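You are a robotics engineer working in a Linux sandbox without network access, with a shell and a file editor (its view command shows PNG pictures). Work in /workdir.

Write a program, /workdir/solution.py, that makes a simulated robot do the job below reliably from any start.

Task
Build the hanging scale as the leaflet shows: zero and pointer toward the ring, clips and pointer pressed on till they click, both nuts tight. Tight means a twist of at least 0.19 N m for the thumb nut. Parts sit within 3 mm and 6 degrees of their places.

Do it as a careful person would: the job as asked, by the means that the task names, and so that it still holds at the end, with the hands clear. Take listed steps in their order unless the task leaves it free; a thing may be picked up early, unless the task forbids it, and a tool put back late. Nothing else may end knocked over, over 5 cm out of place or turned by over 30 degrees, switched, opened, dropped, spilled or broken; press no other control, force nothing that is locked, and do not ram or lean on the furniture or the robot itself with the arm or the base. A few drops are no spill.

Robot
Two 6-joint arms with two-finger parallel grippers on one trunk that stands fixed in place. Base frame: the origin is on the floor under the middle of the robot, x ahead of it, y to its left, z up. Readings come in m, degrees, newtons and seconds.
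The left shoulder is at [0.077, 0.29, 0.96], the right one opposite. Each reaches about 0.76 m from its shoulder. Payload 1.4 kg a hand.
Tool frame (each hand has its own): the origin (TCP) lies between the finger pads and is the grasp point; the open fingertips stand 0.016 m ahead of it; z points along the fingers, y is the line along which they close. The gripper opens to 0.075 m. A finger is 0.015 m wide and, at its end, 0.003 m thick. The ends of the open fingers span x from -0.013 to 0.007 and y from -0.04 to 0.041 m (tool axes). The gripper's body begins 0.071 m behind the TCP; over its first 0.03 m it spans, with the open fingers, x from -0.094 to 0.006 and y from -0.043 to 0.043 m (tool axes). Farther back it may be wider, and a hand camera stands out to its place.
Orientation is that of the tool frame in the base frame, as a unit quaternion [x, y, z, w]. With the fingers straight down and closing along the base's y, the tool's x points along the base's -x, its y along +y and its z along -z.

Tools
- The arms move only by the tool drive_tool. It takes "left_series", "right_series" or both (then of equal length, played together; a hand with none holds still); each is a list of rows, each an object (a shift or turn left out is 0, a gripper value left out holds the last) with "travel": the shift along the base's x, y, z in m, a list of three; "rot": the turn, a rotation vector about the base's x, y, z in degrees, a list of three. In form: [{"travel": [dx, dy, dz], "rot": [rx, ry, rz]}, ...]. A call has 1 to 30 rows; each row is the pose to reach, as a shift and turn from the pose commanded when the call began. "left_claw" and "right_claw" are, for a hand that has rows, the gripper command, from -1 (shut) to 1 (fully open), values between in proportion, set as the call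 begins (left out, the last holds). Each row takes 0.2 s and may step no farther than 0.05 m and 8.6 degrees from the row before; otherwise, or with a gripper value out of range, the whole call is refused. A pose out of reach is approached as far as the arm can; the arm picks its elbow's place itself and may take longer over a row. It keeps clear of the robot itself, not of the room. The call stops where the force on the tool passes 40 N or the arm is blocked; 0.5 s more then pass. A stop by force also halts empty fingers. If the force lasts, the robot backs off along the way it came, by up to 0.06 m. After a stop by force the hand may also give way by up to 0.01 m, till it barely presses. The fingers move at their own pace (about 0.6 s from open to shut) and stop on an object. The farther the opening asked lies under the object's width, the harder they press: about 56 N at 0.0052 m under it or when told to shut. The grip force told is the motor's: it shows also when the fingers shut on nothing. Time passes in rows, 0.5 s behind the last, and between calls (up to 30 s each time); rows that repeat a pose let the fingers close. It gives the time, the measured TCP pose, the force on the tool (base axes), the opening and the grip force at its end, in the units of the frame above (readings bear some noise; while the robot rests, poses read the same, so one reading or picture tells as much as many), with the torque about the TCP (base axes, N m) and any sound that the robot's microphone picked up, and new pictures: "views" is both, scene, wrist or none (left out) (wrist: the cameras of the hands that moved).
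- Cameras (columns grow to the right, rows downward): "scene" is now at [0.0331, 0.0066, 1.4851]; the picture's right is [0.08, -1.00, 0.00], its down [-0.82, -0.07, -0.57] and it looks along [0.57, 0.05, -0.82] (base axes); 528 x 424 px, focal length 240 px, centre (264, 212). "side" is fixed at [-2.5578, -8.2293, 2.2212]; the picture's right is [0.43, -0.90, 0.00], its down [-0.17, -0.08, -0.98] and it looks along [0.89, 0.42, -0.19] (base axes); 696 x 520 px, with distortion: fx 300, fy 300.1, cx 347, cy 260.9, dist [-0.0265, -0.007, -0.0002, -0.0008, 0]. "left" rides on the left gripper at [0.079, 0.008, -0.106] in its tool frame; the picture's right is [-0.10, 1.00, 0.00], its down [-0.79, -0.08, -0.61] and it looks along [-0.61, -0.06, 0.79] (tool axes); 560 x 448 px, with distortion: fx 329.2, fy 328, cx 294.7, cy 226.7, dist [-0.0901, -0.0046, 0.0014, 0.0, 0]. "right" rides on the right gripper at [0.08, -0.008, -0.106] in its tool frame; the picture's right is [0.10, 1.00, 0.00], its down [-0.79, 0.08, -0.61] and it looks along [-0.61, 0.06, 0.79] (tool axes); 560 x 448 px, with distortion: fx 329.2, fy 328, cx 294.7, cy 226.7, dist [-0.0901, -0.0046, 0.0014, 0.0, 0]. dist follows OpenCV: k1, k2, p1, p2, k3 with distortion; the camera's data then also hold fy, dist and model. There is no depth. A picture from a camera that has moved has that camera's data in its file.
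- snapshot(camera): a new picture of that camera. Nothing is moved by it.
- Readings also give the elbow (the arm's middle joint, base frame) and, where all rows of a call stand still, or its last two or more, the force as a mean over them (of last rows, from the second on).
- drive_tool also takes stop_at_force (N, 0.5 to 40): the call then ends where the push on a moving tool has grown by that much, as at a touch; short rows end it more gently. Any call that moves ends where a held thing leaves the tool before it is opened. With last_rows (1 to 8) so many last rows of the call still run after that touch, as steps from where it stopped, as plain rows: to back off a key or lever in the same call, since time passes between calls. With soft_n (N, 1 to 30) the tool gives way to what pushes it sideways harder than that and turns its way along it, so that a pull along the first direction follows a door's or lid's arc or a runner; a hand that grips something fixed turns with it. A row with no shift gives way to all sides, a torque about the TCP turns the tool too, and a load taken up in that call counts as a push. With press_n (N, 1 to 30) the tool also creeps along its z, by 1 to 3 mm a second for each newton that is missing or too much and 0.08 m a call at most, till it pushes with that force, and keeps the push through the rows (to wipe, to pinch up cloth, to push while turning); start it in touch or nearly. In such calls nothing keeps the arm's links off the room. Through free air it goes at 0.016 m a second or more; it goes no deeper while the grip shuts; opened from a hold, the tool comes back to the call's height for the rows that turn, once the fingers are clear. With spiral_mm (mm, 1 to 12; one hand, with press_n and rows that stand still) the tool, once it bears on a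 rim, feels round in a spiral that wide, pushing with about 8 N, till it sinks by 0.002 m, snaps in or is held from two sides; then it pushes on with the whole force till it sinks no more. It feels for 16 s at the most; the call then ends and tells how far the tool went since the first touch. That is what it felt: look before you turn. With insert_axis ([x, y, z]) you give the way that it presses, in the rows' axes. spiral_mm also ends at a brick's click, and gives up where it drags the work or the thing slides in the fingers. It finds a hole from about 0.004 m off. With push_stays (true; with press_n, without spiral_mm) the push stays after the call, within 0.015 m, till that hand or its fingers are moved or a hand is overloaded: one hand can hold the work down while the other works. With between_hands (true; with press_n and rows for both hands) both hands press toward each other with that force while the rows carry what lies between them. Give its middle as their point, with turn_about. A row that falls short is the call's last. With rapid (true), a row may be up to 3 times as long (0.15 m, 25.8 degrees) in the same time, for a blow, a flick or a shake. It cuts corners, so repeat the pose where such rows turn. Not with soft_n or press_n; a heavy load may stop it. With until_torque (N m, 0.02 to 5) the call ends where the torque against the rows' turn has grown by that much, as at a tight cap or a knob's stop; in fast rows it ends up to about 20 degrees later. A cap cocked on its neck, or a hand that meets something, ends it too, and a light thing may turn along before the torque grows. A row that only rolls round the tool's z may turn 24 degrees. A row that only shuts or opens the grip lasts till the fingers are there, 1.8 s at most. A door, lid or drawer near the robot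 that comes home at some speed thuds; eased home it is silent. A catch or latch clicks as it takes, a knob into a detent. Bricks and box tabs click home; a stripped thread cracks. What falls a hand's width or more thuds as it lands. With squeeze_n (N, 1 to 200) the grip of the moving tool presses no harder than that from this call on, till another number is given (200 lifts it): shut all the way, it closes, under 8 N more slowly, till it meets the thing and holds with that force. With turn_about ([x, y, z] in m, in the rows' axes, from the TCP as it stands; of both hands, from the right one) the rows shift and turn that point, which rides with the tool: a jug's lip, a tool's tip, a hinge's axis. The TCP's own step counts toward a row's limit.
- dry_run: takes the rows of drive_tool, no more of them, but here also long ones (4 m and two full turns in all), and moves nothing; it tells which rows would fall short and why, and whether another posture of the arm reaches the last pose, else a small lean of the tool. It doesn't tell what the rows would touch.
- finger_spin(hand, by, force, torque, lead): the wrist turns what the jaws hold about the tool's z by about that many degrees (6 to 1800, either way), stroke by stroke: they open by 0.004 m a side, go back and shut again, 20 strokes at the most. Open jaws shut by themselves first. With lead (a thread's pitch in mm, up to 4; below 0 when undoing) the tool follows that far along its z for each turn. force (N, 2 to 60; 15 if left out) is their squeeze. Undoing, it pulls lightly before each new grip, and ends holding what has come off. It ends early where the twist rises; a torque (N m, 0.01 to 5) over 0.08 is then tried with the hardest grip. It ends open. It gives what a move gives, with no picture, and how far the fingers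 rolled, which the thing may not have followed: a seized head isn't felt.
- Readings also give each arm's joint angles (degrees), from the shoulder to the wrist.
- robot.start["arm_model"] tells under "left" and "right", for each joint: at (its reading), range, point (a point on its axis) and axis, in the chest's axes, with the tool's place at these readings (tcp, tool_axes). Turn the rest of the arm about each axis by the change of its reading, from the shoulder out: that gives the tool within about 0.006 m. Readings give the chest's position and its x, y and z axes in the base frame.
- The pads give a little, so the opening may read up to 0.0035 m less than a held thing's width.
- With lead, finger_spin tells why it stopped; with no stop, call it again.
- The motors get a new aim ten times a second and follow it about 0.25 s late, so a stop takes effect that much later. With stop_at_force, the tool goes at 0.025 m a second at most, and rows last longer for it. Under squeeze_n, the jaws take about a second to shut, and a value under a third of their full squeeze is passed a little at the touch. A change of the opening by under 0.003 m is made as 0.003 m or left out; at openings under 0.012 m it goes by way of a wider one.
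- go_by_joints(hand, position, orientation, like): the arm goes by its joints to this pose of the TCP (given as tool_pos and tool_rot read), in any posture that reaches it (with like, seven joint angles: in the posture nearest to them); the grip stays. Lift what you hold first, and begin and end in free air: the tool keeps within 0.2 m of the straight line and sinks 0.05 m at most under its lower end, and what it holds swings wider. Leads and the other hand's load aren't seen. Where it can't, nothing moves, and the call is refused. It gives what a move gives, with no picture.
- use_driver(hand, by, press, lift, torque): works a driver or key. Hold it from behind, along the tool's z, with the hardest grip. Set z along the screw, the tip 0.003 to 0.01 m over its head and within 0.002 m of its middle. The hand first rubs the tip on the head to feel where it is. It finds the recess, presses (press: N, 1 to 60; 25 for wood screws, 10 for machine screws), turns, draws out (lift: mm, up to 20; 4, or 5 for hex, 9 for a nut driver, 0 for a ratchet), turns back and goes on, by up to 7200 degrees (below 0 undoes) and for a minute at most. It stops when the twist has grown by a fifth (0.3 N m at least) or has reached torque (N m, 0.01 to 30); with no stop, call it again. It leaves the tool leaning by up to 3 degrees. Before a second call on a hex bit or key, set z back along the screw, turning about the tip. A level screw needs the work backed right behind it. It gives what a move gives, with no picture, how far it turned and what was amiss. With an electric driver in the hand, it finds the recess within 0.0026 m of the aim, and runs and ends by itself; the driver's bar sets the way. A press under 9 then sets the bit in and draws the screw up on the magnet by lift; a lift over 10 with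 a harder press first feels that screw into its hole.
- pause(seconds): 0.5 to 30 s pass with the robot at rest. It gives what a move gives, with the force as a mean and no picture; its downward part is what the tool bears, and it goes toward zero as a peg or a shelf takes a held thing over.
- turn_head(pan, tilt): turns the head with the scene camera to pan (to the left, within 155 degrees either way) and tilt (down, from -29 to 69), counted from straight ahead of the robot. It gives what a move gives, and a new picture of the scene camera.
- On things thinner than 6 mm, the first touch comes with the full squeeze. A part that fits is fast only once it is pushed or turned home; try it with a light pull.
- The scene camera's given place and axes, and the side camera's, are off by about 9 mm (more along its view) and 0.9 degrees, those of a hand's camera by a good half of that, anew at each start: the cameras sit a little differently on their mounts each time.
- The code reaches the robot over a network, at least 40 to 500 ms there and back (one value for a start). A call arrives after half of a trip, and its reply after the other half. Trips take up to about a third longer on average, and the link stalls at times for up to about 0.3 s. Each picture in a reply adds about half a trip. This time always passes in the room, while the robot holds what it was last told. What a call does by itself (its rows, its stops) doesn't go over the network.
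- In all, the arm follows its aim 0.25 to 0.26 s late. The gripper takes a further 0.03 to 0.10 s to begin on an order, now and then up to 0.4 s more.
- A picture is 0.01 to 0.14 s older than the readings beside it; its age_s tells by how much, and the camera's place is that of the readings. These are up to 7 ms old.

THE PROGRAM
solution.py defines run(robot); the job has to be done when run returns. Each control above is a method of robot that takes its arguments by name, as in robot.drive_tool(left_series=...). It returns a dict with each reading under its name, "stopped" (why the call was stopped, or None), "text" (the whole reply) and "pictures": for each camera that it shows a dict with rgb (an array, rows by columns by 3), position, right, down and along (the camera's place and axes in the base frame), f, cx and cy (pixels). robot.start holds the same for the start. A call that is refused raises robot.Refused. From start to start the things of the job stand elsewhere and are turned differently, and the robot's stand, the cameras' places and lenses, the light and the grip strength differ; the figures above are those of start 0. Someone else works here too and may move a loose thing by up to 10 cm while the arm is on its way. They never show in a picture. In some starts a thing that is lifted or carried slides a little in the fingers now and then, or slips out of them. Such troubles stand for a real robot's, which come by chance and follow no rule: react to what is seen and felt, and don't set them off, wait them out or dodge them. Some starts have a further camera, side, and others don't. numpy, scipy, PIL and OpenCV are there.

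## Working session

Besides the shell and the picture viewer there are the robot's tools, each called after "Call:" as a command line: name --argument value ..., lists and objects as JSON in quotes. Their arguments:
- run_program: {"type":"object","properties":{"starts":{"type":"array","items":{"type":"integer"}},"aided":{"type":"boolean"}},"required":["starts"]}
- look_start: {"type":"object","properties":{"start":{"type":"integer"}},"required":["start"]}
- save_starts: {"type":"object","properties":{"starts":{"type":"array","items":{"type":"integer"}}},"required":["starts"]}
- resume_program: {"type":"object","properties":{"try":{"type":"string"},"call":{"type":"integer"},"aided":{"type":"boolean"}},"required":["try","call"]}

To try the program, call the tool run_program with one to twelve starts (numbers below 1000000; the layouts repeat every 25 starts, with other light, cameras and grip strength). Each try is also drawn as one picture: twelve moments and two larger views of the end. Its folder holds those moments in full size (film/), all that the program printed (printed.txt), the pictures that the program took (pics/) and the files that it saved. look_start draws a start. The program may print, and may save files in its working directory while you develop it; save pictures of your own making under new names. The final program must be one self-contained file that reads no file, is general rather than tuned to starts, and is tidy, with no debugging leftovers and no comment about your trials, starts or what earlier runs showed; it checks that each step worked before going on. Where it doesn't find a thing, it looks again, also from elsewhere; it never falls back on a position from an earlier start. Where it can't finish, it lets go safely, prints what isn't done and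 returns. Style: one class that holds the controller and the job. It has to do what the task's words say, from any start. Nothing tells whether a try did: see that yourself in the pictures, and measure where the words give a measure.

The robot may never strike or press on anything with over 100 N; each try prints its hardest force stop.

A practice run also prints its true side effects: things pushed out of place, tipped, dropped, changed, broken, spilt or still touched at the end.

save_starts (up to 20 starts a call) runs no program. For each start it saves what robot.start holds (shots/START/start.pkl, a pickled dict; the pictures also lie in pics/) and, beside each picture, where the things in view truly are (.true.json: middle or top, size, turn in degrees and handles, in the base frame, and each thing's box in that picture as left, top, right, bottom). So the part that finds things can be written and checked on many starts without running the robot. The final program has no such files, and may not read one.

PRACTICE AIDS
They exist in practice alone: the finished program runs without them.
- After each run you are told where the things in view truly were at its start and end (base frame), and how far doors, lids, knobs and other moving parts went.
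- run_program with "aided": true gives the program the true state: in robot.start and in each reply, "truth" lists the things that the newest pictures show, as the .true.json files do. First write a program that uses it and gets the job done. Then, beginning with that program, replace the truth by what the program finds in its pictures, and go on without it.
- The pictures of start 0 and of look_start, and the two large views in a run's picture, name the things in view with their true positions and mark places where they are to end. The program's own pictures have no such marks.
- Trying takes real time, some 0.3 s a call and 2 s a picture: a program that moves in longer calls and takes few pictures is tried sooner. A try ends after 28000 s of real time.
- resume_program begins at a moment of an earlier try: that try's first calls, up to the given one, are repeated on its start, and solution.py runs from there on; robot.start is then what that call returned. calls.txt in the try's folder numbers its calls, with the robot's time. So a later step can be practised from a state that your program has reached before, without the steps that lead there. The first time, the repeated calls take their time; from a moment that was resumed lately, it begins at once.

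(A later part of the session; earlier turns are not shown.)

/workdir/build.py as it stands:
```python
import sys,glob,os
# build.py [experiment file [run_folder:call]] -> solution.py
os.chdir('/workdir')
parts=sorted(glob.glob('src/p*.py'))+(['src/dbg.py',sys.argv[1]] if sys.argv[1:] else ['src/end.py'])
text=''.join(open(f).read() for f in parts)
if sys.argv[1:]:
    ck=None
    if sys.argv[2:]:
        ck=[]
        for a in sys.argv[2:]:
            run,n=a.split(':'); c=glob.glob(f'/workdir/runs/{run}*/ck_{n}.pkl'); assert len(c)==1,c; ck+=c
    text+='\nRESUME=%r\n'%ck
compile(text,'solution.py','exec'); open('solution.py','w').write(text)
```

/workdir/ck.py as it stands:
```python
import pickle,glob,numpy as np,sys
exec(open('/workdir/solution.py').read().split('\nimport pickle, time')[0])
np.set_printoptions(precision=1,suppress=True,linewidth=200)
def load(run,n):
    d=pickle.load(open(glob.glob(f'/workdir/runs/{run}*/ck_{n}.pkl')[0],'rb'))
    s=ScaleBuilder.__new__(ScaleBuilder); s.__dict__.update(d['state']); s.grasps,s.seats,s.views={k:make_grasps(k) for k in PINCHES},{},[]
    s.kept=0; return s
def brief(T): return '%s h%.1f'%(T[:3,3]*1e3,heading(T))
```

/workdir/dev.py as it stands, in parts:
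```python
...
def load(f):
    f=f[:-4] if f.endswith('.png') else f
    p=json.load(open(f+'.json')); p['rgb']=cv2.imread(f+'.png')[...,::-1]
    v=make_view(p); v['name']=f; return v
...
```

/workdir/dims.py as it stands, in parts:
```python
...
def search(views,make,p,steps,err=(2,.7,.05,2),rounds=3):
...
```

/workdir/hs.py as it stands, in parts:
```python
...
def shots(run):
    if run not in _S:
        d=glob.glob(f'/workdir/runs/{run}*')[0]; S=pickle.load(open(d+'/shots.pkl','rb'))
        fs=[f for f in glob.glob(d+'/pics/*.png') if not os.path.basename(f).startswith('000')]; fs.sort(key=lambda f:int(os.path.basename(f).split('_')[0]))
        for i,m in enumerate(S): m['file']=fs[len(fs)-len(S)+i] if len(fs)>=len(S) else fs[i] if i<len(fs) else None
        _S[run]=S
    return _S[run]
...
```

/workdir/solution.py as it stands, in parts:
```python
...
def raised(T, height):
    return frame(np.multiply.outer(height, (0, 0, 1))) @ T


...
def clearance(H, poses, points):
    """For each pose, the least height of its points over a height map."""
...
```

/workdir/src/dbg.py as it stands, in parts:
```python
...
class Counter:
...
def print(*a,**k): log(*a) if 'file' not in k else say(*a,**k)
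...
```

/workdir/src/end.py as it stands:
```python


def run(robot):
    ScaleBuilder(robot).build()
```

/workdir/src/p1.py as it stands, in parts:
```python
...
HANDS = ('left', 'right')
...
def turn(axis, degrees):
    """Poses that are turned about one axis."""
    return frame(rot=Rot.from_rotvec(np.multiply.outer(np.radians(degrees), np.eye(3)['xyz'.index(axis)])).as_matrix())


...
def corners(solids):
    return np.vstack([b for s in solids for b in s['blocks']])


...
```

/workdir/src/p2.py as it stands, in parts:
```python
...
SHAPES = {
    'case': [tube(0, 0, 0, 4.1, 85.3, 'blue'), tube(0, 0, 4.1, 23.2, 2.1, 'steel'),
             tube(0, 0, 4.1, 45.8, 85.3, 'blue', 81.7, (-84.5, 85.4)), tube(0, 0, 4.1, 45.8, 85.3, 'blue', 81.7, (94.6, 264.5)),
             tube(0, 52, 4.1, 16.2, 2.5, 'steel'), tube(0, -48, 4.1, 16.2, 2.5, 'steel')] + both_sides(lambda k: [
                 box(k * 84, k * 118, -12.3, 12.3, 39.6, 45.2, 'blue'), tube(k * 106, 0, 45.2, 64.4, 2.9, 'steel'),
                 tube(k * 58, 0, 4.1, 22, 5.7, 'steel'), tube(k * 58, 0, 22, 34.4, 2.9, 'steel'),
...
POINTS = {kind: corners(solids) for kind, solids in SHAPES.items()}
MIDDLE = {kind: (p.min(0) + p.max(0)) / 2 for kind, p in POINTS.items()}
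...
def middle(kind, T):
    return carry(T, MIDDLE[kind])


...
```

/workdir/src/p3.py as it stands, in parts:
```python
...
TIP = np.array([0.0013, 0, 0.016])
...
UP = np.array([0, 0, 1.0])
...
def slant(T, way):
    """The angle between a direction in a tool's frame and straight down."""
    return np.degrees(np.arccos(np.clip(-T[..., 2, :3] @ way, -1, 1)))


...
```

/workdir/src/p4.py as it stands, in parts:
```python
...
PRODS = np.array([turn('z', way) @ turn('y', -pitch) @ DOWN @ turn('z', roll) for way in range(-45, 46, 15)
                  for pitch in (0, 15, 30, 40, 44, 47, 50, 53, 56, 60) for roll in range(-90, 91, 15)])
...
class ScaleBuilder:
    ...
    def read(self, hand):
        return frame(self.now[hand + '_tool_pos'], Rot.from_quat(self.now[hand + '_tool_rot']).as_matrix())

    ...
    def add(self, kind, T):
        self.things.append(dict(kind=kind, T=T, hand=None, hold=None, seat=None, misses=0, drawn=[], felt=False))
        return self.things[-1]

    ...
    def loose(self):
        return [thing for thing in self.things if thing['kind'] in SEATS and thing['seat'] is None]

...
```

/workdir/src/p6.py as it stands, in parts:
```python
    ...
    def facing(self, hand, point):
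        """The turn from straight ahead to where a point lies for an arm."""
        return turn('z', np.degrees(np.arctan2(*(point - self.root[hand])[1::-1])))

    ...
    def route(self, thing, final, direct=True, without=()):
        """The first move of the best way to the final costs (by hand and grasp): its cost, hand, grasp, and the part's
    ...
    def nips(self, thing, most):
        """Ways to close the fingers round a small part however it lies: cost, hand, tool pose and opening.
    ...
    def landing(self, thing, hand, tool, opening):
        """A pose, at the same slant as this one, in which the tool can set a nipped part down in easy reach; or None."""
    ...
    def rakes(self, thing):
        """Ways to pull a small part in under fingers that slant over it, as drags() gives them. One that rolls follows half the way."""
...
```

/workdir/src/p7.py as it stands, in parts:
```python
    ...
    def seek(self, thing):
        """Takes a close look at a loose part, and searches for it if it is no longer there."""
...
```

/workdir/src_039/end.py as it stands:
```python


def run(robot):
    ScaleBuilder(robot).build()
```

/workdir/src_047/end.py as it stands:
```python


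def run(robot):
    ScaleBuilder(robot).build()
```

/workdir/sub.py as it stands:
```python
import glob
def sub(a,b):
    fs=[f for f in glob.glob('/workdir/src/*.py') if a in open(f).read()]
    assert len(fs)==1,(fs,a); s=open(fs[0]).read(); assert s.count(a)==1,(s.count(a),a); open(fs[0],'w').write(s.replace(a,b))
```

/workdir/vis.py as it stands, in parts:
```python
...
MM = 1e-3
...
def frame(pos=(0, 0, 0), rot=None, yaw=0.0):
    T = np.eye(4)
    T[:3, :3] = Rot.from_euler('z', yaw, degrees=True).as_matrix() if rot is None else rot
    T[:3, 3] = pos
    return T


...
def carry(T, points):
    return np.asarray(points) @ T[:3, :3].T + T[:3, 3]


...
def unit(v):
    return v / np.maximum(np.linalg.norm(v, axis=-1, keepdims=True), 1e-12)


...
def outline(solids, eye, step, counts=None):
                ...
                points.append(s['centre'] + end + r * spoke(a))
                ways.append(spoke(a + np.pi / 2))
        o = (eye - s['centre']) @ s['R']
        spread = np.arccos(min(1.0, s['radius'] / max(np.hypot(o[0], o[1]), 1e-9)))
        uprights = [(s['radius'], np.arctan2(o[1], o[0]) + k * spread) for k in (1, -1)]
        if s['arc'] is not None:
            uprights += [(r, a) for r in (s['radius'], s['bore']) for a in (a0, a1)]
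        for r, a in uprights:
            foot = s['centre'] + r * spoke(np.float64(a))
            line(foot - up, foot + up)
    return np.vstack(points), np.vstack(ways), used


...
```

View /workdir/runs/076_start235/film.png

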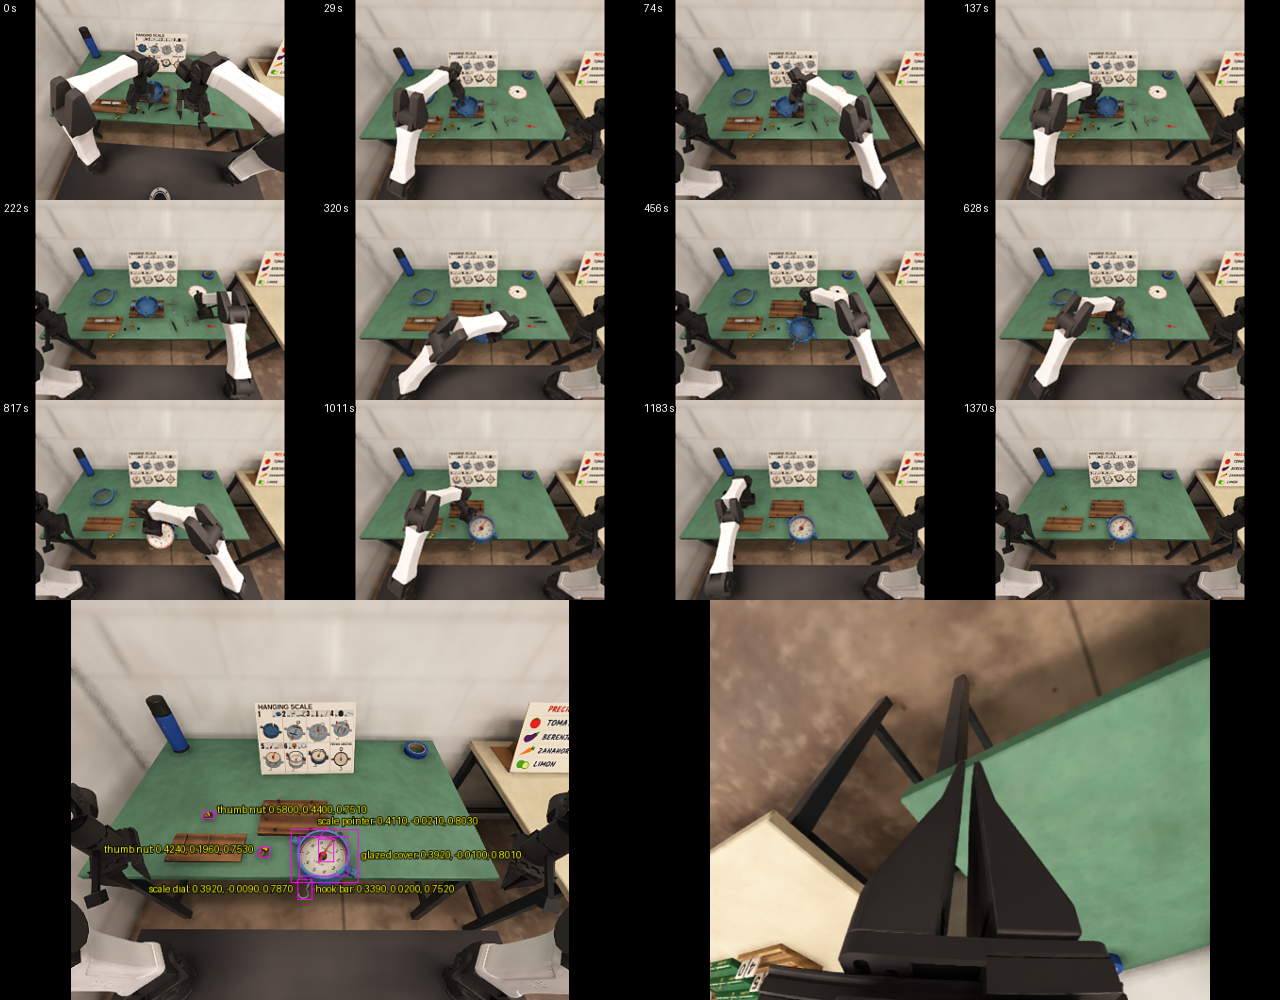

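```bash
cd /workdir && cat > e.py <<'EOF'
from sub import sub
sub("""        clearings = 0
        for _ in range(30):
            if thing['kind'] == 'nut' and abs(thing['T'][2, 2]) < 0.9:
                self.seek(thing)  # only a view from above tells on which of its two rests it lies
            cost, hand, grasp, pose, goal = self.route(thing, final, direct)
""","""        clearings, looked = 0, False
        for _ in range(30):
            if thing['kind'] == 'nut' and abs(thing['T'][2, 2]) < 0.9 and not looked:
                self.seek(thing)  # only a view from above tells on which of its two rests it lies
                looked = True
            cost, hand, grasp, pose, goal = self.route(thing, final, direct)
""")
sub("""                if goal is None or not direct:
                    return
        raise""","""                if goal is None or not direct:
                    return
                looked = False
        raise""")
EOF
python e.py; sed -n '/fit_part nut 1/,$p' runs/076_start230/log.txt | grep -v "^> route" | cut -c1-150 | head -60; python - <<'EOF'
import pickle
S=pickle.load(open('runs/076_start230/shots.pkl','rb')); seen=set()
for m in S:
    for t in m['truth'] or []:
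        if t['name']=='thumb nut' and t['centre'][0]>0.6:
            k=(tuple(t['centre']),t['tilt'])
            if k not in seen: seen.add(k); print(m['n'],m['tag'],t['centre'],t['yaw'],t['tilt'])
EOF
```

```text
> fit_part nut 1 [call 984]
<route inf left 0 tilt 109 from [767.1  74.9 745.4] h-110.6 t71.5 to None cpu 0.0
> seek nut [call 984]
add nut [750.5  78.  750.4] h-118.7 t71.1 #986
<route inf left 0 tilt 109 from [764.2  70.5 745.4] h-118.8 t71.5 to None cpu 0.0
<route inf left 0 tilt 109 from [764.2  70.5 745.4] h-118.8 t71.5 to None cpu 0.0
> draw_near nut [call 986]
  see #988 l nut 0.47 45 [ 3.1 -1.4  1.8 -0.2 -0.4  1. ]
> seek nut [call 988]
add nut [751.1  80.2 751.2] h-109.8 t71.4 #992
> seek nut [call 992]
add nut [750.5  76.5 750.7] h-133.5 t71.1 #994
<route inf left 0 tilt 109 from [761.9  65.7 745.4] h-133.5 t71.5 to None cpu 0.0
<route inf left 0 tilt 109 from [761.9  65.7 745.4] h-133.5 t71.5 to None cpu 0.0
> draw_near nut [call 994]
  see #996 l nut 0.27 31 [ 6.2 -0.3  0.8 -0.3 -0.3 -0.1]
> seek nut [call 996]
add nut [749.8  77.  750.6] h-120.5 t71.5 #998
> seek nut [call 998]
add nut [749.   77.1 750.5] h-118.2 t71.4 #1000
<route inf left 0 tilt 109 from [762.7  69.8 745.4] h-118.1 t71.5 to None cpu 0.0
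<route inf left 0 tilt 109 from [762.7  69.8 745.4] h-118.1 t71.5 to None cpu 0.0
> draw_near nut [call 1000]
  see #1002 l nut 0.45 42 [ 4.  -0.7  1.6 -0.  -0.1  1.8]
> seek nut [call 1002]
add nut [750.7  79.1 750.6] h-120.6 t71.5 #1006
> seek nut [call 1006]
add nut [752.2  81.4 750.9] h-108.2 t71.9 #1008
<route inf left 0 tilt 109 from [767.   76.5 745.4] h-108.3 t71.5 to None cpu 0.0
<route inf left 0 tilt 109 from [767.   76.5 745.4] h-108.3 t71.5 to None cpu 0.0
> draw_near nut [call 1008]
  see #1010 l nut 0.39 35 [ 2.5 -3.9 -0.4  0.1  0.4 -0.3]
> seek nut [call 1010]
add nut [749.6  77.9 750.7] h-119.5 t71.1 #1012
> seek nut [call 1012]
add nut [752.4  77.2 751. ] h-107.0 t71.8 #1014
<route inf left 0 tilt 109 from [767.3  72.6 745.4] h-107.0 t71.5 to None cpu 0.0
<route inf left 0 tilt 109 from [767.3  72.6 745.4] h-107.0 t71.5 to None cpu 0.0
> draw_near nut [call 1014]
  see #1016 l nut 0.37 33 [ 3.  -0.1 -0.5  0.1  0.3 -1.6]
> seek nut [call 1016]
add nut [748.9  77.2 750.6] h-118.9 t71.2 #1018
> seek nut [call 1018]
add nut [753.6  77.1 751. ] h-108.7 t71.5 #1020
<route inf left 0 tilt 109 from [768.4  72.1 745.4] h-108.8 t71.5 to None cpu 0.0
<route inf left 0 tilt 109 from [768.4  72.1 745.4] h-108.8 t71.5 to None cpu 0.0
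> draw_near nut [call 1020]
  see #1022 l nut 0.36 32 [ 1.7  0.2 -0.4  0.   0.1 -0.1]
> seek nut [call 1022]
add nut [750.6  75.7 750.9] h-120.6 t71.4 #1024
> seek nut [call 1024]
add nut [752.3  78.  751.2] h-108.5 t71.2 #1026
<route inf left 0 tilt 109 from [767.1  73.  745.4] h-108.6 t71.5 to None cpu 0.0
<route inf left 0 tilt 109 from [767.1  73.  745.4] h-108.6 t71.5 to None cpu 0.0
> draw_near nut [call 1026]
  see #1028 l nut 0.43 38 [ 2.9 -0.8 -0.5 -0.1 -0.3 -0.5]
> seek nut [call 1028]
add nut [749.8  77.  750.5] h-118.8 t71.4 #1030
> seek nut [call 1030]
add nut [750.9  79.4 750.8] h-120.3 t71.2 #1034
2  [0.75, 0.072, 0.753] -46.0 90
1066 seek [0.751, 0.067, 0.751] -84.0 71
1079 seek [0.751, 0.064, 0.751] -97.0 71
1093 seek [0.751, 0.063, 0.751] -99.0 71
1109 seek [0.732, 0.075, 0.756] -165.0 180
1125 seek [0.737, 0.075, 0.756] -162.0 180
1141 seek [0.741, 0.073, 0.756] -167.0 180
1157 seek [0.747, 0.073, 0.756] -169.0 180
1174 seek [0.758, 0.073, 0.756] -163.0 180
1189 seek [0.769, 0.07, 0.756] 180.0 180
1205 seek [0.784, 0.073, 0.756] -171.0 180
```

View /workdir/runs/076_start230/film.png

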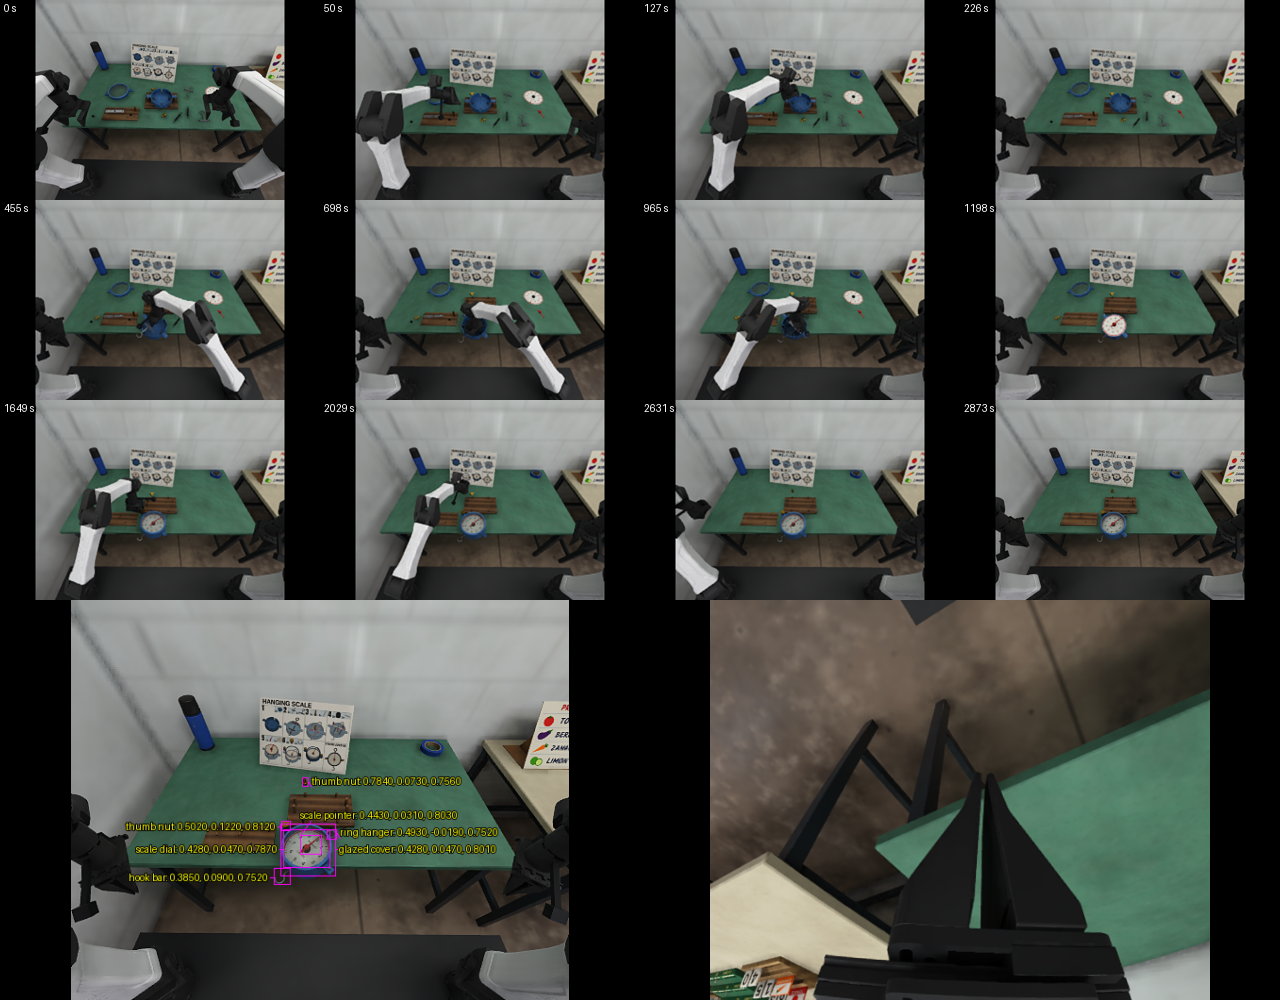

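```bash
cd /workdir && awk '/#1093|call 1093/{f=1} f' runs/076_start230/log.txt | grep -v "^> route" | sed 's/  */ /g' | cut -c1-170 | head -64; sed -n '/^def gripper_points/,/^def height_map/p' src/p3.py; sed -n '/^def make_grasps/,$p' src/p3.py
```

```text
add nut [748.3 61. 750.8] h-148.7 t71.2 #1093
> seek nut [call 1093]
add nut [752.5 65.1 751.1] h-132.4 t71.7 #1095
<route inf left 0 tilt 109 from [764.1 54.6 745.4] h-132.3 t71.5 to None cpu 0.0
<route inf left 0 tilt 109 from [764.1 54.6 745.4] h-132.3 t71.5 to None cpu 0.0
> draw_near nut [call 1095]
> seek nut [call 1095]
add nut [753.3 70.8 751.6] h-108.9 t70.8 #1097
> seek nut [call 1097]
add nut [753.6 67.4 751.2] h-120.3 t71.4 #1099
<route inf left 0 tilt 109 from [767.1 59.4 745.4] h-120.6 t71.5 to None cpu 0.0
<route inf left 0 tilt 109 from [767.1 59.4 745.4] h-120.6 t71.5 to None cpu 0.0
> draw_near nut [call 1099]
 see #1101 l nut 0.85 74 [-3.5 -2.6 1.7 -0.1 -0.1 -6.7]
 bear 1106 [-3.4 2.2 -7. ] moved [-2. 0.6 -5.9 0. 0.7 -0.2] F [ 7.7 -0.9 -4.3] 
> seek nut [call 1107]
add nut [732.1 75.8 757. ] h63.1 t179.1 #1109
<route inf left 0 tilt 0 from [732.1 75.8 773.1] h-176.1 t180.0 to None cpu 0.0
<route inf left 0 tilt 0 from [732.1 75.8 773.1] h-176.1 t180.0 to None cpu 0.0
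 see #1111 l nut 0.81 91 [-2.2 0.9 0.3 -0.7 -0.5 -0. ]
 see #1113 l nut 0.75 67 [-1.6 1.4 0.2 -0. 0. 0. ]
 lower left 6.2 Fz 2.9
 call 1117 drive_tool {'press_n': 2} l [715.8 88.4 779.9] F [-4.3 0.1 2.7] w 36.0 0.1 
 grip w 29.0
 call 1119 drive_tool {'press_n': 2} l [715.6 88. 769.4] F [-2.8 0.9 5.5] w 29.0 0.1 
 grip w 0.0
 grip w 36.0
> seek nut [call 1123]
add nut [737.2 74.9 757.4] h87.6 t179.2 #1125
<route inf left 0 tilt 0 from [737.2 74.9 773.1] h-169.4 t180.0 to None cpu 0.0
<route inf left 0 tilt 0 from [737.2 74.9 773.1] h-169.4 t180.0 to None cpu 0.0
 see #1127 l nut 0.84 140 [ 0. 1.1 -0.7 -0.7 -0.6 0. ]
 see #1129 l nut 0.7 105 [-0.3 2.4 -0.1 0.1 -0. 0. ]
 lower left 5.6 Fz 2.7
 call 1133 drive_tool {'press_n': 2} l [725.3 94.5 772.6] F [-8.3 1.3 4. ] w 36.0 0.1 
 grip w 29.0
 call 1135 drive_tool {'press_n': 2} l [727.7 94.2 767.4] F [-14.2 3.4 6. ] w 29.0 0.1 
 grip w 0.0
 grip w 35.7
> seek nut [call 1139]
add nut [740.9 73.7 756.6] h-36.3 t179.5 #1141
<route inf left 0 tilt 0 from [740.9 73.7 773.1] h160.5 t180.0 to None cpu 0.0
<route inf left 0 tilt 0 from [740.9 73.7 773.1] h160.5 t180.0 to None cpu 0.0
 see #1143 l nut 0.85 142 [ 1.2 2.3 0.5 -0.5 0. 0. ]
 see #1145 l nut 0.69 73 [-4.1 -0.5 -0.1 0. 0.1 0. ]
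 lower left 5.0 Fz 2.3
 call 1149 drive_tool {'press_n': 2} l [722.1 87.6 762.1] F [0. 1.4 4. ] w 36.0 0.0 
 grip w 29.0
 call 1151 drive_tool {'press_n': 2} l [723.9 86.4 758.8] F [-6.8 2.5 6.8] w 29.0 0.1 
 grip w 0.0
 grip w 36.0
> seek nut [call 1155]
add nut [748.8 74.3 756.6] h-15.1 t179.8 #1157
<route inf left 0 tilt 0 from [748.8 74.3 773.1] h170.4 t180.0 to None cpu 0.0
<route inf left 0 tilt 0 from [748.8 74.3 773.1] h170.4 t180.0 to None cpu 0.0
 see #1159 l nut 0.84 140 [ 0.1 1.6 0.6 -0.2 -0.1 0. ]
> draw_near nut [call 1159]
 see #1161 l nut 0.85 101 [-2.2 -3.7 0.1 0.1 0.1 -0. ]
 see #1163 l nut 0.95 88 [ 0.4 0.2 -0.4 -0.1 -0. 0. ]
 lower left 1.2 Fz 1.2
 call 1166 drive_tool {'press_n': 2} l [729.9 79. 769.8] F [-9.3 2.1 6. ] w 36.0 0.0 
 grip w 29.0
 call 1168 drive_tool {'press_n': 2} l [731.1 76.4 767.6] F [-8.8 3.4 8. ] w 29.5 3.5 
 STOP 1169 drive_tool stopped in row 1 (left hand): the held thing left the tool; the commanded pose is now the measured one
def gripper_points(opening, margin=17):
    """Points on the fingers, the hand's camera and the wrist, and on the gripper's body with a margin of so many mm ahead of it."""
    half, parts = opening / MM / 2, []
    for z in (16, 12, 7, 1, -5, -11, -18, -25, -33, -42, -52):
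        back, thick = [np.interp(-z, -FINGER[:, 0], FINGER[:, k]) for k in (1, 2)]
        parts += [crate(back, 6.7, k * half, k * (half + thick), z, z, 5.5 if z > -20 else 8) for k in (1, -1)]
    wide = max(47, half + 29)
    camera = carry(frame((79, 0, -106)) @ turn('y', -37.6), crate(-14, 14, -23, 23, 2, -27, 14))
    parts += [crate(-97, 10, -wide, wide, margin - 71, -100, 16), camera, crate(10, 62, -8, 8, -100, -100, 14), crate(-95, 8, -60, 60, -135, -200, 40)]
    return np.vstack(parts) * MM


# ---------------------------------------------------------------- heights over the bench

CELL, MAP_CORNER, MAP_SIZE = 1.5 * MM, np.array([-0.2, -0.95]), (900, 1270)


def disc(radius):
    return cv2.getStructuringElement(cv2.MORPH_ELLIPSE, (2 * radius + 1,) * 2)


def height_map(bodies, floor):
def make_grasps(kind):
    """The tool poses, in a part's frame, that pinch it without touching it elsewhere; with their widths and costs."""
    pitches = np.arange(-180, 180, 7.5) if kind in ROUND else np.r_[-37.5:46:7.5, 50]
    place = frame((0.5, 0, 0))
    own = height_map([(SHAPES[kind], place)], 0)
    tools, widths, costs = [], [], []
    for x, y, z, line, width, depth, cost in PINCHES[kind]:
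        for way in (-90,) if kind in ROUND else (-90, 90):
            G = frame(np.array((x, y, z)) * MM) @ turn('z', line + way) @ turn('y', -pitches) @ DOWN @ frame(UP * depth * MM - TIP)
            if kind not in ROUND:
                sunk = (z - depth) * MM - (G @ (0.0067, 0, 0.016, 1))[:, 2].clip(max=(G @ (-0.004, 0, 0.016, 1))[:, 2])
                G[:, 2, 3] += np.maximum(sunk, 0) * (z < 10)
            if kind == 'case':
                G = G @ frame((0.004, 0, 0))
            for spare, shift in () if kind in ROUND else ((8, 0),) if kind == 'case' else ((4, -1.5), (4, 1.5), (11, 0)):
                along = frame(turn('z', line + way)[:3, 0] * shift * MM)
                G = G[clearance(own, place @ along @ G, gripper_points((width + spare) * MM)) > 0.3 * MM]
            tools.append(G)
            widths += [width * MM] * len(G)
            hidden = (inv(G)[:, 0, 3] < -0.012) & (kind != 'case') & ((kind != 'cover') | (G[:, 2, 2] < -0.95))  # by the fingers
            costs += list(cost + 2.5 * hidden)
    return dict(tool=np.vstack(tools), width=np.array(widths), cost=np.array(costs, float))
```

```bash
cd /workdir && cat > e.py <<'EOF'
from sub import sub
sub("""        for hand, short in product(HANDS, (0, 0.15, 0.3, 0.45) if kind == 'nut' else (0, 0.15)):
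            tools = self.facing(hand, centre) @ PRODS
            line = unit(tools[:, :3, 1] * (1, 1, 0))
            span, along = line @ (carry(T, POINTS[kind]) - centre).T, np.abs(line @ T[:3, 2])
""","""        body, shorts = POINTS[kind], (0, 0.15, 0.3, 0.45) if kind == 'nut' else (0, 0.15)
        if kind == 'nut' and T[2, 2] < -0.9:  # standing on its head, it is taken by its stem
            centre, body, shorts = carry(T, 7 * MM * UP), corners(SHAPES[kind][:1]), (-0.1, 0)
        for hand, short in product(HANDS, shorts):
            tools = self.facing(hand, centre) @ PRODS
            line = unit(tools[:, :3, 1] * (1, 1, 0))
            span, along = line @ (carry(T, body) - centre).T, np.abs(line @ T[:3, 2])
""")
EOF
python e.py; python build.py; cat > t34.py <<'EOF'
exec(open('ck.py').read())
s=load('076_start230',984); t=[t for t in s.loose()][0]; print(s.root)
def show(T):
    t['T']=T; W=sorted(s.nips(t,0.45),key=lambda w:w[0]); W2=sorted(s.nips(t,0.82),key=lambda w:w[0]); R=sorted(s.rakes(t),key=lambda w:w[4])
    def d(w): return '%.1f tip %s pitch %.0f yz %.2f land %s'%(w[0],(carry(w[2],TIP)-middle('nut',T))*1e3,slant(w[2],UP),w[2][2,1],s.landing(t,*w[1:]) is not None)
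    print(middle('nut',T)*1e3,'nips',len(W),W and d(W[0]),'|',len(W2),W2 and d(W2[0]),'| rakes',len(R),R and ((R[0][2]-R[0][1])[:3,3]*1e3,round(R[0][4],1)),flush=True)
for xy in ((732,76),(740,74),(750,72),(725,70),(725,85),(735,60)):
    show(frame((xy[0]*MM,xy[1]*MM,s.bench+.033))@turn('x',180))
for xy in ((750,72),(735,76),(725,80)):
  for h in (0,60,120,180,240,300):
    show(frame((xy[0]*MM,xy[1]*MM,s.bench+.0126))@turn('z',h)@turn('x',90)@frame(-MIDDLE['nut']))
EOF
OMP_NUM_THREADS=1 python t34.py
```

```text
Traceback (most recent call last):
  File "/workdir/t34.py", line 2, in <module>
    s=load('076_start230',984); t=[t for t in s.loose()][0]; print(s.root)
  File "<string>", line 5, in load
IndexError: list index out of range
```

```bash
cd /workdir && ls runs/076_start230; grep CHECKPOINT runs/076_start230/log.txt | tail -3
```

```text
calls.txt
ck_141.pkl
ck_214.pkl
ck_248.pkl
ck_304.pkl
ck_345.pkl
ck_373.pkl
ck_412.pkl
ck_458.pkl
ck_491.pkl
ck_535.pkl
ck_609.pkl
ck_687.pkl
ck_72.pkl
ck_972.pkl
film.png
log.txt
printed.txt
shots.pkl
solution.py
CHECKPOINT insert ('pointer', 0) 609 t=1180
CHECKPOINT cap ('cover', 0) 687 t=1380
CHECKPOINT tighten ('nut', 0) 972 t=1930
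```

```bash
cd /workdir && sed -i 's/,984)/,972)/' t34.py && OMP_NUM_THREADS=1 python t34.py | sed 's/np.float64//g; s/array//g'
```

```text
{'left': ([0.1, 0.3, 1. ]), 'right': ([ 0.1, -0.3,  1. ])}
[732.   76.  756.7] nips 11 8.8 tip [ 2.2 -1.4  8. ] pitch 60 yz -0.84 land True | 11 8.8 tip [ 2.2 -1.4  8. ] pitch 60 yz -0.84 land True | rakes 25 (([-16.8,  10.9,   0. ]), (9.1))
[740.   74.  756.7] nips 7 9.7 tip [ 2.4 -0.8  7.8] pitch 56 yz -0.72 land True | 7 9.7 tip [ 2.4 -0.8  7.8] pitch 56 yz -0.72 land True | rakes 4 (([-16.8,  10.8,   0. ]), (13.1))
[750.   72.  756.7] nips 2 10.2 tip [ 2.5 -0.8  8. ] pitch 60 yz -0.75 land True | 2 10.2 tip [ 2.5 -0.8  8. ] pitch 60 yz -0.75 land True | rakes 0 []
[725.   70.  756.7] nips 9 5.8 tip [ 2.1 -1.4 31.1] pitch 56 yz 0.83 land True | 9 5.8 tip [ 2.1 -1.4 31.1] pitch 56 yz 0.83 land True | rakes 15 (([-16.7,  11. ,   0. ]), (9.7))
[725.   85.  756.7] nips 14 6.6 tip [ 2.1 -1.3  7.8] pitch 56 yz 0.00 land True | 14 6.6 tip [ 2.1 -1.3  7.8] pitch 56 yz 0.00 land True | rakes 76 (([-16.9,  10.7,   0. ]), (7.1))
[735.   60.  756.7] nips 1 12.0 tip [ 2.2 -1.5  8. ] pitch 60 yz -0.84 land True | 1 12.0 tip [ 2.2 -1.5  8. ] pitch 60 yz -0.84 land True | rakes 1 (([-16.6,  11.2,   0. ]), (14.7))
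[750.   72.  752.7] nips 0 [] | 0 [] | rakes 0 []
[750.   72.  752.7] nips 0 [] | 0 [] | rakes 0 []
[750.   72.  752.7] nips 0 [] | 0 [] | rakes 0 []
[750.   72.  752.7] nips 0 [] | 0 [] | rakes 2 (([-21. ,   6.7,   0. ]), (12.9))
[750.   72.  752.7] nips 0 [] | 0 [] | rakes 0 []
[750.   72.  752.7] nips 0 [] | 0 [] | rakes 0 []
[735.   76.  752.7] nips 4 13.0 tip [-7.1  2.3 26.9] pitch 60 yz 0.00 land True | 10 13.0 tip [-7.1  2.3 26.9] pitch 60 yz 0.00 land True | rakes 1 (([-11.8,   7.6,   0. ]), (14.7))
[735.   76.  752.7] nips 0 [] | 0 [] | rakes 0 []
[735.   76.  752.7] nips 2 14.6 tip [-5.2  4.9 33.2] pitch 60 yz 0.22 land True | 4 14.6 tip [-5.2  4.9 33.2] pitch 60 yz 0.22 land True | rakes 2 (([-13.3,   4.3,   0. ]), (13.1))
[735.   76.  752.7] nips 0 [] | 1 21.4 tip [-2.1  6.7 17. ] pitch 60 yz 0.43 land True | rakes 5 (([-11.8,   7.6,   0. ]), (12.4))
[735.   76.  752.7] nips 0 [] | 0 [] | rakes 0 []
[735.   76.  752.7] nips 4 12.6 tip [-6.9  2.5 26.9] pitch 60 yz 0.00 land True | 9 12.6 tip [-6.9  2.5 26.9] pitch 60 yz 0.00 land True | rakes 1 (([-11.8,   7.6,   0. ]), (14.7))
[725.   80.  752.7] nips 41 8.0 tip [-3.9 -0.  25.8] pitch 56 yz 0.00 land True | 75 8.0 tip [-3.9 -0.  25.8] pitch 56 yz 0.00 land True | rakes 0 []
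[725.   80.  752.7] nips 18 9.1 tip [-3.   2.5 26.9] pitch 60 yz 0.00 land True | 36 9.1 tip [-3.   2.5 26.9] pitch 60 yz 0.00 land True | rakes 0 []
[725.   80.  752.7] nips 32 7.9 tip [ 0.2  2.  33.2] pitch 60 yz 0.22 land True | 66 7.9 tip [ 0.2  2.  33.2] pitch 60 yz 0.22 land True | rakes 0 []
[725.   80.  752.7] nips 25 7.2 tip [ 0.   1.6 33.2] pitch 60 yz 0.22 land True | 53 7.2 tip [ 0.   1.6 33.2] pitch 60 yz 0.22 land True | rakes 0 []
[725.   80.  752.7] nips 27 7.5 tip [-0.8 -0.1 26.9] pitch 60 yz 0.00 land True | 69 7.5 tip [-0.8 -0.1 26.9] pitch 60 yz 0.00 land True | rakes 0 []
[725.   80.  752.7] nips 32 8.1 tip [-1.4 -1.  26.9] pitch 60 yz 0.00 land True | 65 8.1 tip [-1.4 -1.  26.9] pitch 60 yz 0.00 land True | rakes 0 []
```

```bash
cd /workdir && cat > e.py <<'EOF'
from sub import sub
sub("""        body, shorts = POINTS[kind], (0, 0.15, 0.3, 0.45) if kind == 'nut' else (0, 0.15)
        if kind == 'nut' and T[2, 2] < -0.9:  # standing on its head, it is taken by its stem
            centre, body, shorts = carry(T, 7 * MM * UP), corners(SHAPES[kind][:1]), (-0.1, 0)
        for hand, short in product(HANDS, shorts):
            tools = self.facing(hand, centre) @ PRODS
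            line = unit(tools[:, :3, 1] * (1, 1, 0))
            span, along = line @ (carry(T, body) - centre).T, np.abs(line @ T[:3, 2])
""","""        for hand, short in product(HANDS, (0, 0.15, 0.3, 0.45) if kind == 'nut' and abs(T[2, 2]) < 0.9 else (0, 0.15)):
            tools = self.facing(hand, centre) @ PRODS
            line = unit(tools[:, :3, 1] * (1, 1, 0))
            span, along = line @ (carry(T, POINTS[kind]) - centre).T, np.abs(line @ T[:3, 2])
""")
sub("""                tool = raised(tools[k:k + 1], max(MM - clearance(ground, tools[k:k + 1], points[points[:, 2] > 0])[0], 0))
                if clearance(tight, tool, points)[0] > 0:
""","""                rise = max(MM - clearance(ground, tools[k:k + 1], points[points[:, 2] > 0])[0], 0)
                tool = raised(tools[k:k + 1], rise)
                if rise < tall / 2 + 3 * MM and clearance(tight, tool, points)[0] > 0:
""")
EOF
python e.py; python build.py; cat > lint.py <<'EOF'
import ast,re,collections
src=open('solution.py').read(); tree=ast.parse(src)
loads=collections.Counter(n.id for n in ast.walk(tree) if isinstance(n,ast.Name) and isinstance(n.ctx,ast.Load))
attrs=collections.Counter(n.attr for n in ast.walk(tree) if isinstance(n,ast.Attribute) and isinstance(n.ctx,ast.Load))
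for n in tree.body:
    names=[n.name] if isinstance(n,(ast.FunctionDef,ast.ClassDef)) else [x.id for t in n.targets for x in ast.walk(t) if isinstance(x,ast.Name)] if isinstance(n,ast.Assign) else [a.asname or a.name for a in n.names] if isinstance(n,(ast.Import,ast.ImportFrom)) else []
    for k in names:
        if not loads[k] and k!='run': print('unused',k)
    if isinstance(n,ast.ClassDef):
        for m in n.body:
            if isinstance(m,ast.FunctionDef) and not attrs[m.name] and m.name!='__init__': print('unused method',m.name)
for f in ast.walk(tree):
    if isinstance(f,ast.FunctionDef):
        st={n.id for n in ast.walk(f) if isinstance(n,ast.Name) and isinstance(n.ctx,ast.Store)}|{a.arg for a in f.args.args}; ld={n.id for n in ast.walk(f) if isinstance(n,ast.Name) and isinstance(n.ctx,ast.Load)}
        for k in st-ld-{'_'}: print('unused local',f.name,k)
L=src.split('\n'); print(len(L),'lines; >140:',[(i+1,len(l)) for i,l in enumerate(L) if len(l)>140])
print([l.strip() for l in L if re.search(r'open\(|pickle|truth|layout|trial|start \d|run \d',l)]); print([l.strip() for l in L if 'print(' in l])
EOF
python lint.py; sed -n 1,22p solution.py; cat src/end.py
```

```text
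unused local straight self
unused local chart count
unused local in_the_way self
2374 lines; >140: [(405, 142), (468, 141), (691, 151), (999, 147), (1388, 154), (1483, 143), (1528, 144), (1576, 142), (1676, 141)]
[]
['def footprint(kind, T):', 'place, under = middle(kind, poses[0]), cells(footprint(kind, poses[0]))', 'sunk = np.median(self.ground()[cells(footprint(kind, T))]) - carry(T, POINTS[kind])[:, 2].min()', 'i, j = square(grid[:, None] + footprint(kind, rest))', "x, y = np.abs((inv(spots) @ np.pad(footprint(thing['kind'], thing['T']), ((0, 0), (0, 2)), constant_values=1).T)[:, :2]).swapaxes(0, 1)", 'if clearance(H, path, points).min() > 0 and (H[cells(footprint(kind, after))] < own.max() - 0.01).all():', 'return (H[cells(footprint(kind, pose))] > carry(T, POINTS[kind])[:, 2].min() + 3 * MM).mean()', "way = [t for t in others if self.kept[cells(footprint(t['kind'], t['T']))].any()]", "print(f'Trying again: {mishap}.')", "print('The scale is built.')", "print(f'Stopped, as {trouble}. Not fitted:', ', '.join(kind for kind, _ in left))", "print(f'While clearing the hands, {trouble}.')"]
"""Builds the hanging scale: finds the parts with the hand cameras, then fits them in the leaflet's order."""
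import re
from itertools import product

import cv2
import numpy as np
from scipy.linalg import block_diag
from scipy.optimize import least_squares, linprog
from scipy.spatial import ConvexHull
from scipy.spatial.transform import Rotation as Rot

MM, DEG = 1e-3, np.pi / 180
HANDS = ('left', 'right')


# ---------------------------------------------------------------- poses

def frame(pos=(0, 0, 0), rot=np.eye(3)):
    pos, rot = np.asarray(pos, float), np.asarray(rot, float)
    T = np.zeros(np.broadcast_shapes(pos.shape[:-1], rot.shape[:-2]) + (4, 4))
    T[..., :3, :3], T[..., :3, 3], T[..., 3, 3] = rot, pos, 1
    return T


def run(robot):
    ScaleBuilder(robot).build()
```

```bash
cd /workdir && for n in 405 468 691 999 1388 1483 1528 1576 1676; do sed -n ${n}p solution.py; done
```

```text
    'hook bar': crossbar() + [box(-4, 4, -52, 0, 0, 6, 'steel'), box(9.8, 16, 0, 69, 0, 6, 'steel'), box(8, 9.9, 9, 69, 0, 6, 'steel', False),
HANDLES = {kind: [(r * np.cos(a), r * np.sin(a), 0) for a in np.radians(np.arange(0, 360, 20))] for kind, r in (('dial', 62), ('cover', 64))}
    parts += [crate(-97, 10, -wide, wide, margin - 71, -100, 16), camera, crate(10, 62, -8, 8, -100, -100, 14), crate(-95, 8, -60, 60, -135, -200, 40)]
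        found = fit(view, solids, inv(C) @ T, doubt(T, *errors) * np.outer(free, free), others, (8, 5, 3, 2) if search > 10 else (4, 3, 2), search)
        tools, cost = cases[:, None] @ (poses[i] @ self.grasps[kind]['tool'][g]), np.full((len(cases), len(poses), 2, fixed.shape[1]), np.inf, np.float32)
        x, y = np.abs((inv(spots) @ np.pad(footprint(thing['kind'], thing['T']), ((0, 0), (0, 2)), constant_values=1).T)[:, :2]).swapaxes(0, 1)
            tools[:, :3, 3] = centre + line * (span.max(1) + span.min(1))[:, None] / 2 - tools[:, :3, :3] @ (TIP + (short * tall - 3 * MM) * UP)
        H, slope, leaning = cv2.dilate(self.terrain([thing]), disc(3)), unit(T[:3, 2] * (1, 1, 0) + 1e-9), kind == 'bridge' and T[2, 2] < 0.95
        found = self.better(view, case, dict(share=-1), [T @ turn('z', spin) for T in guesses for spin in (0, 7, -7)], (12, 12, 6, 8), 40, 0)
```

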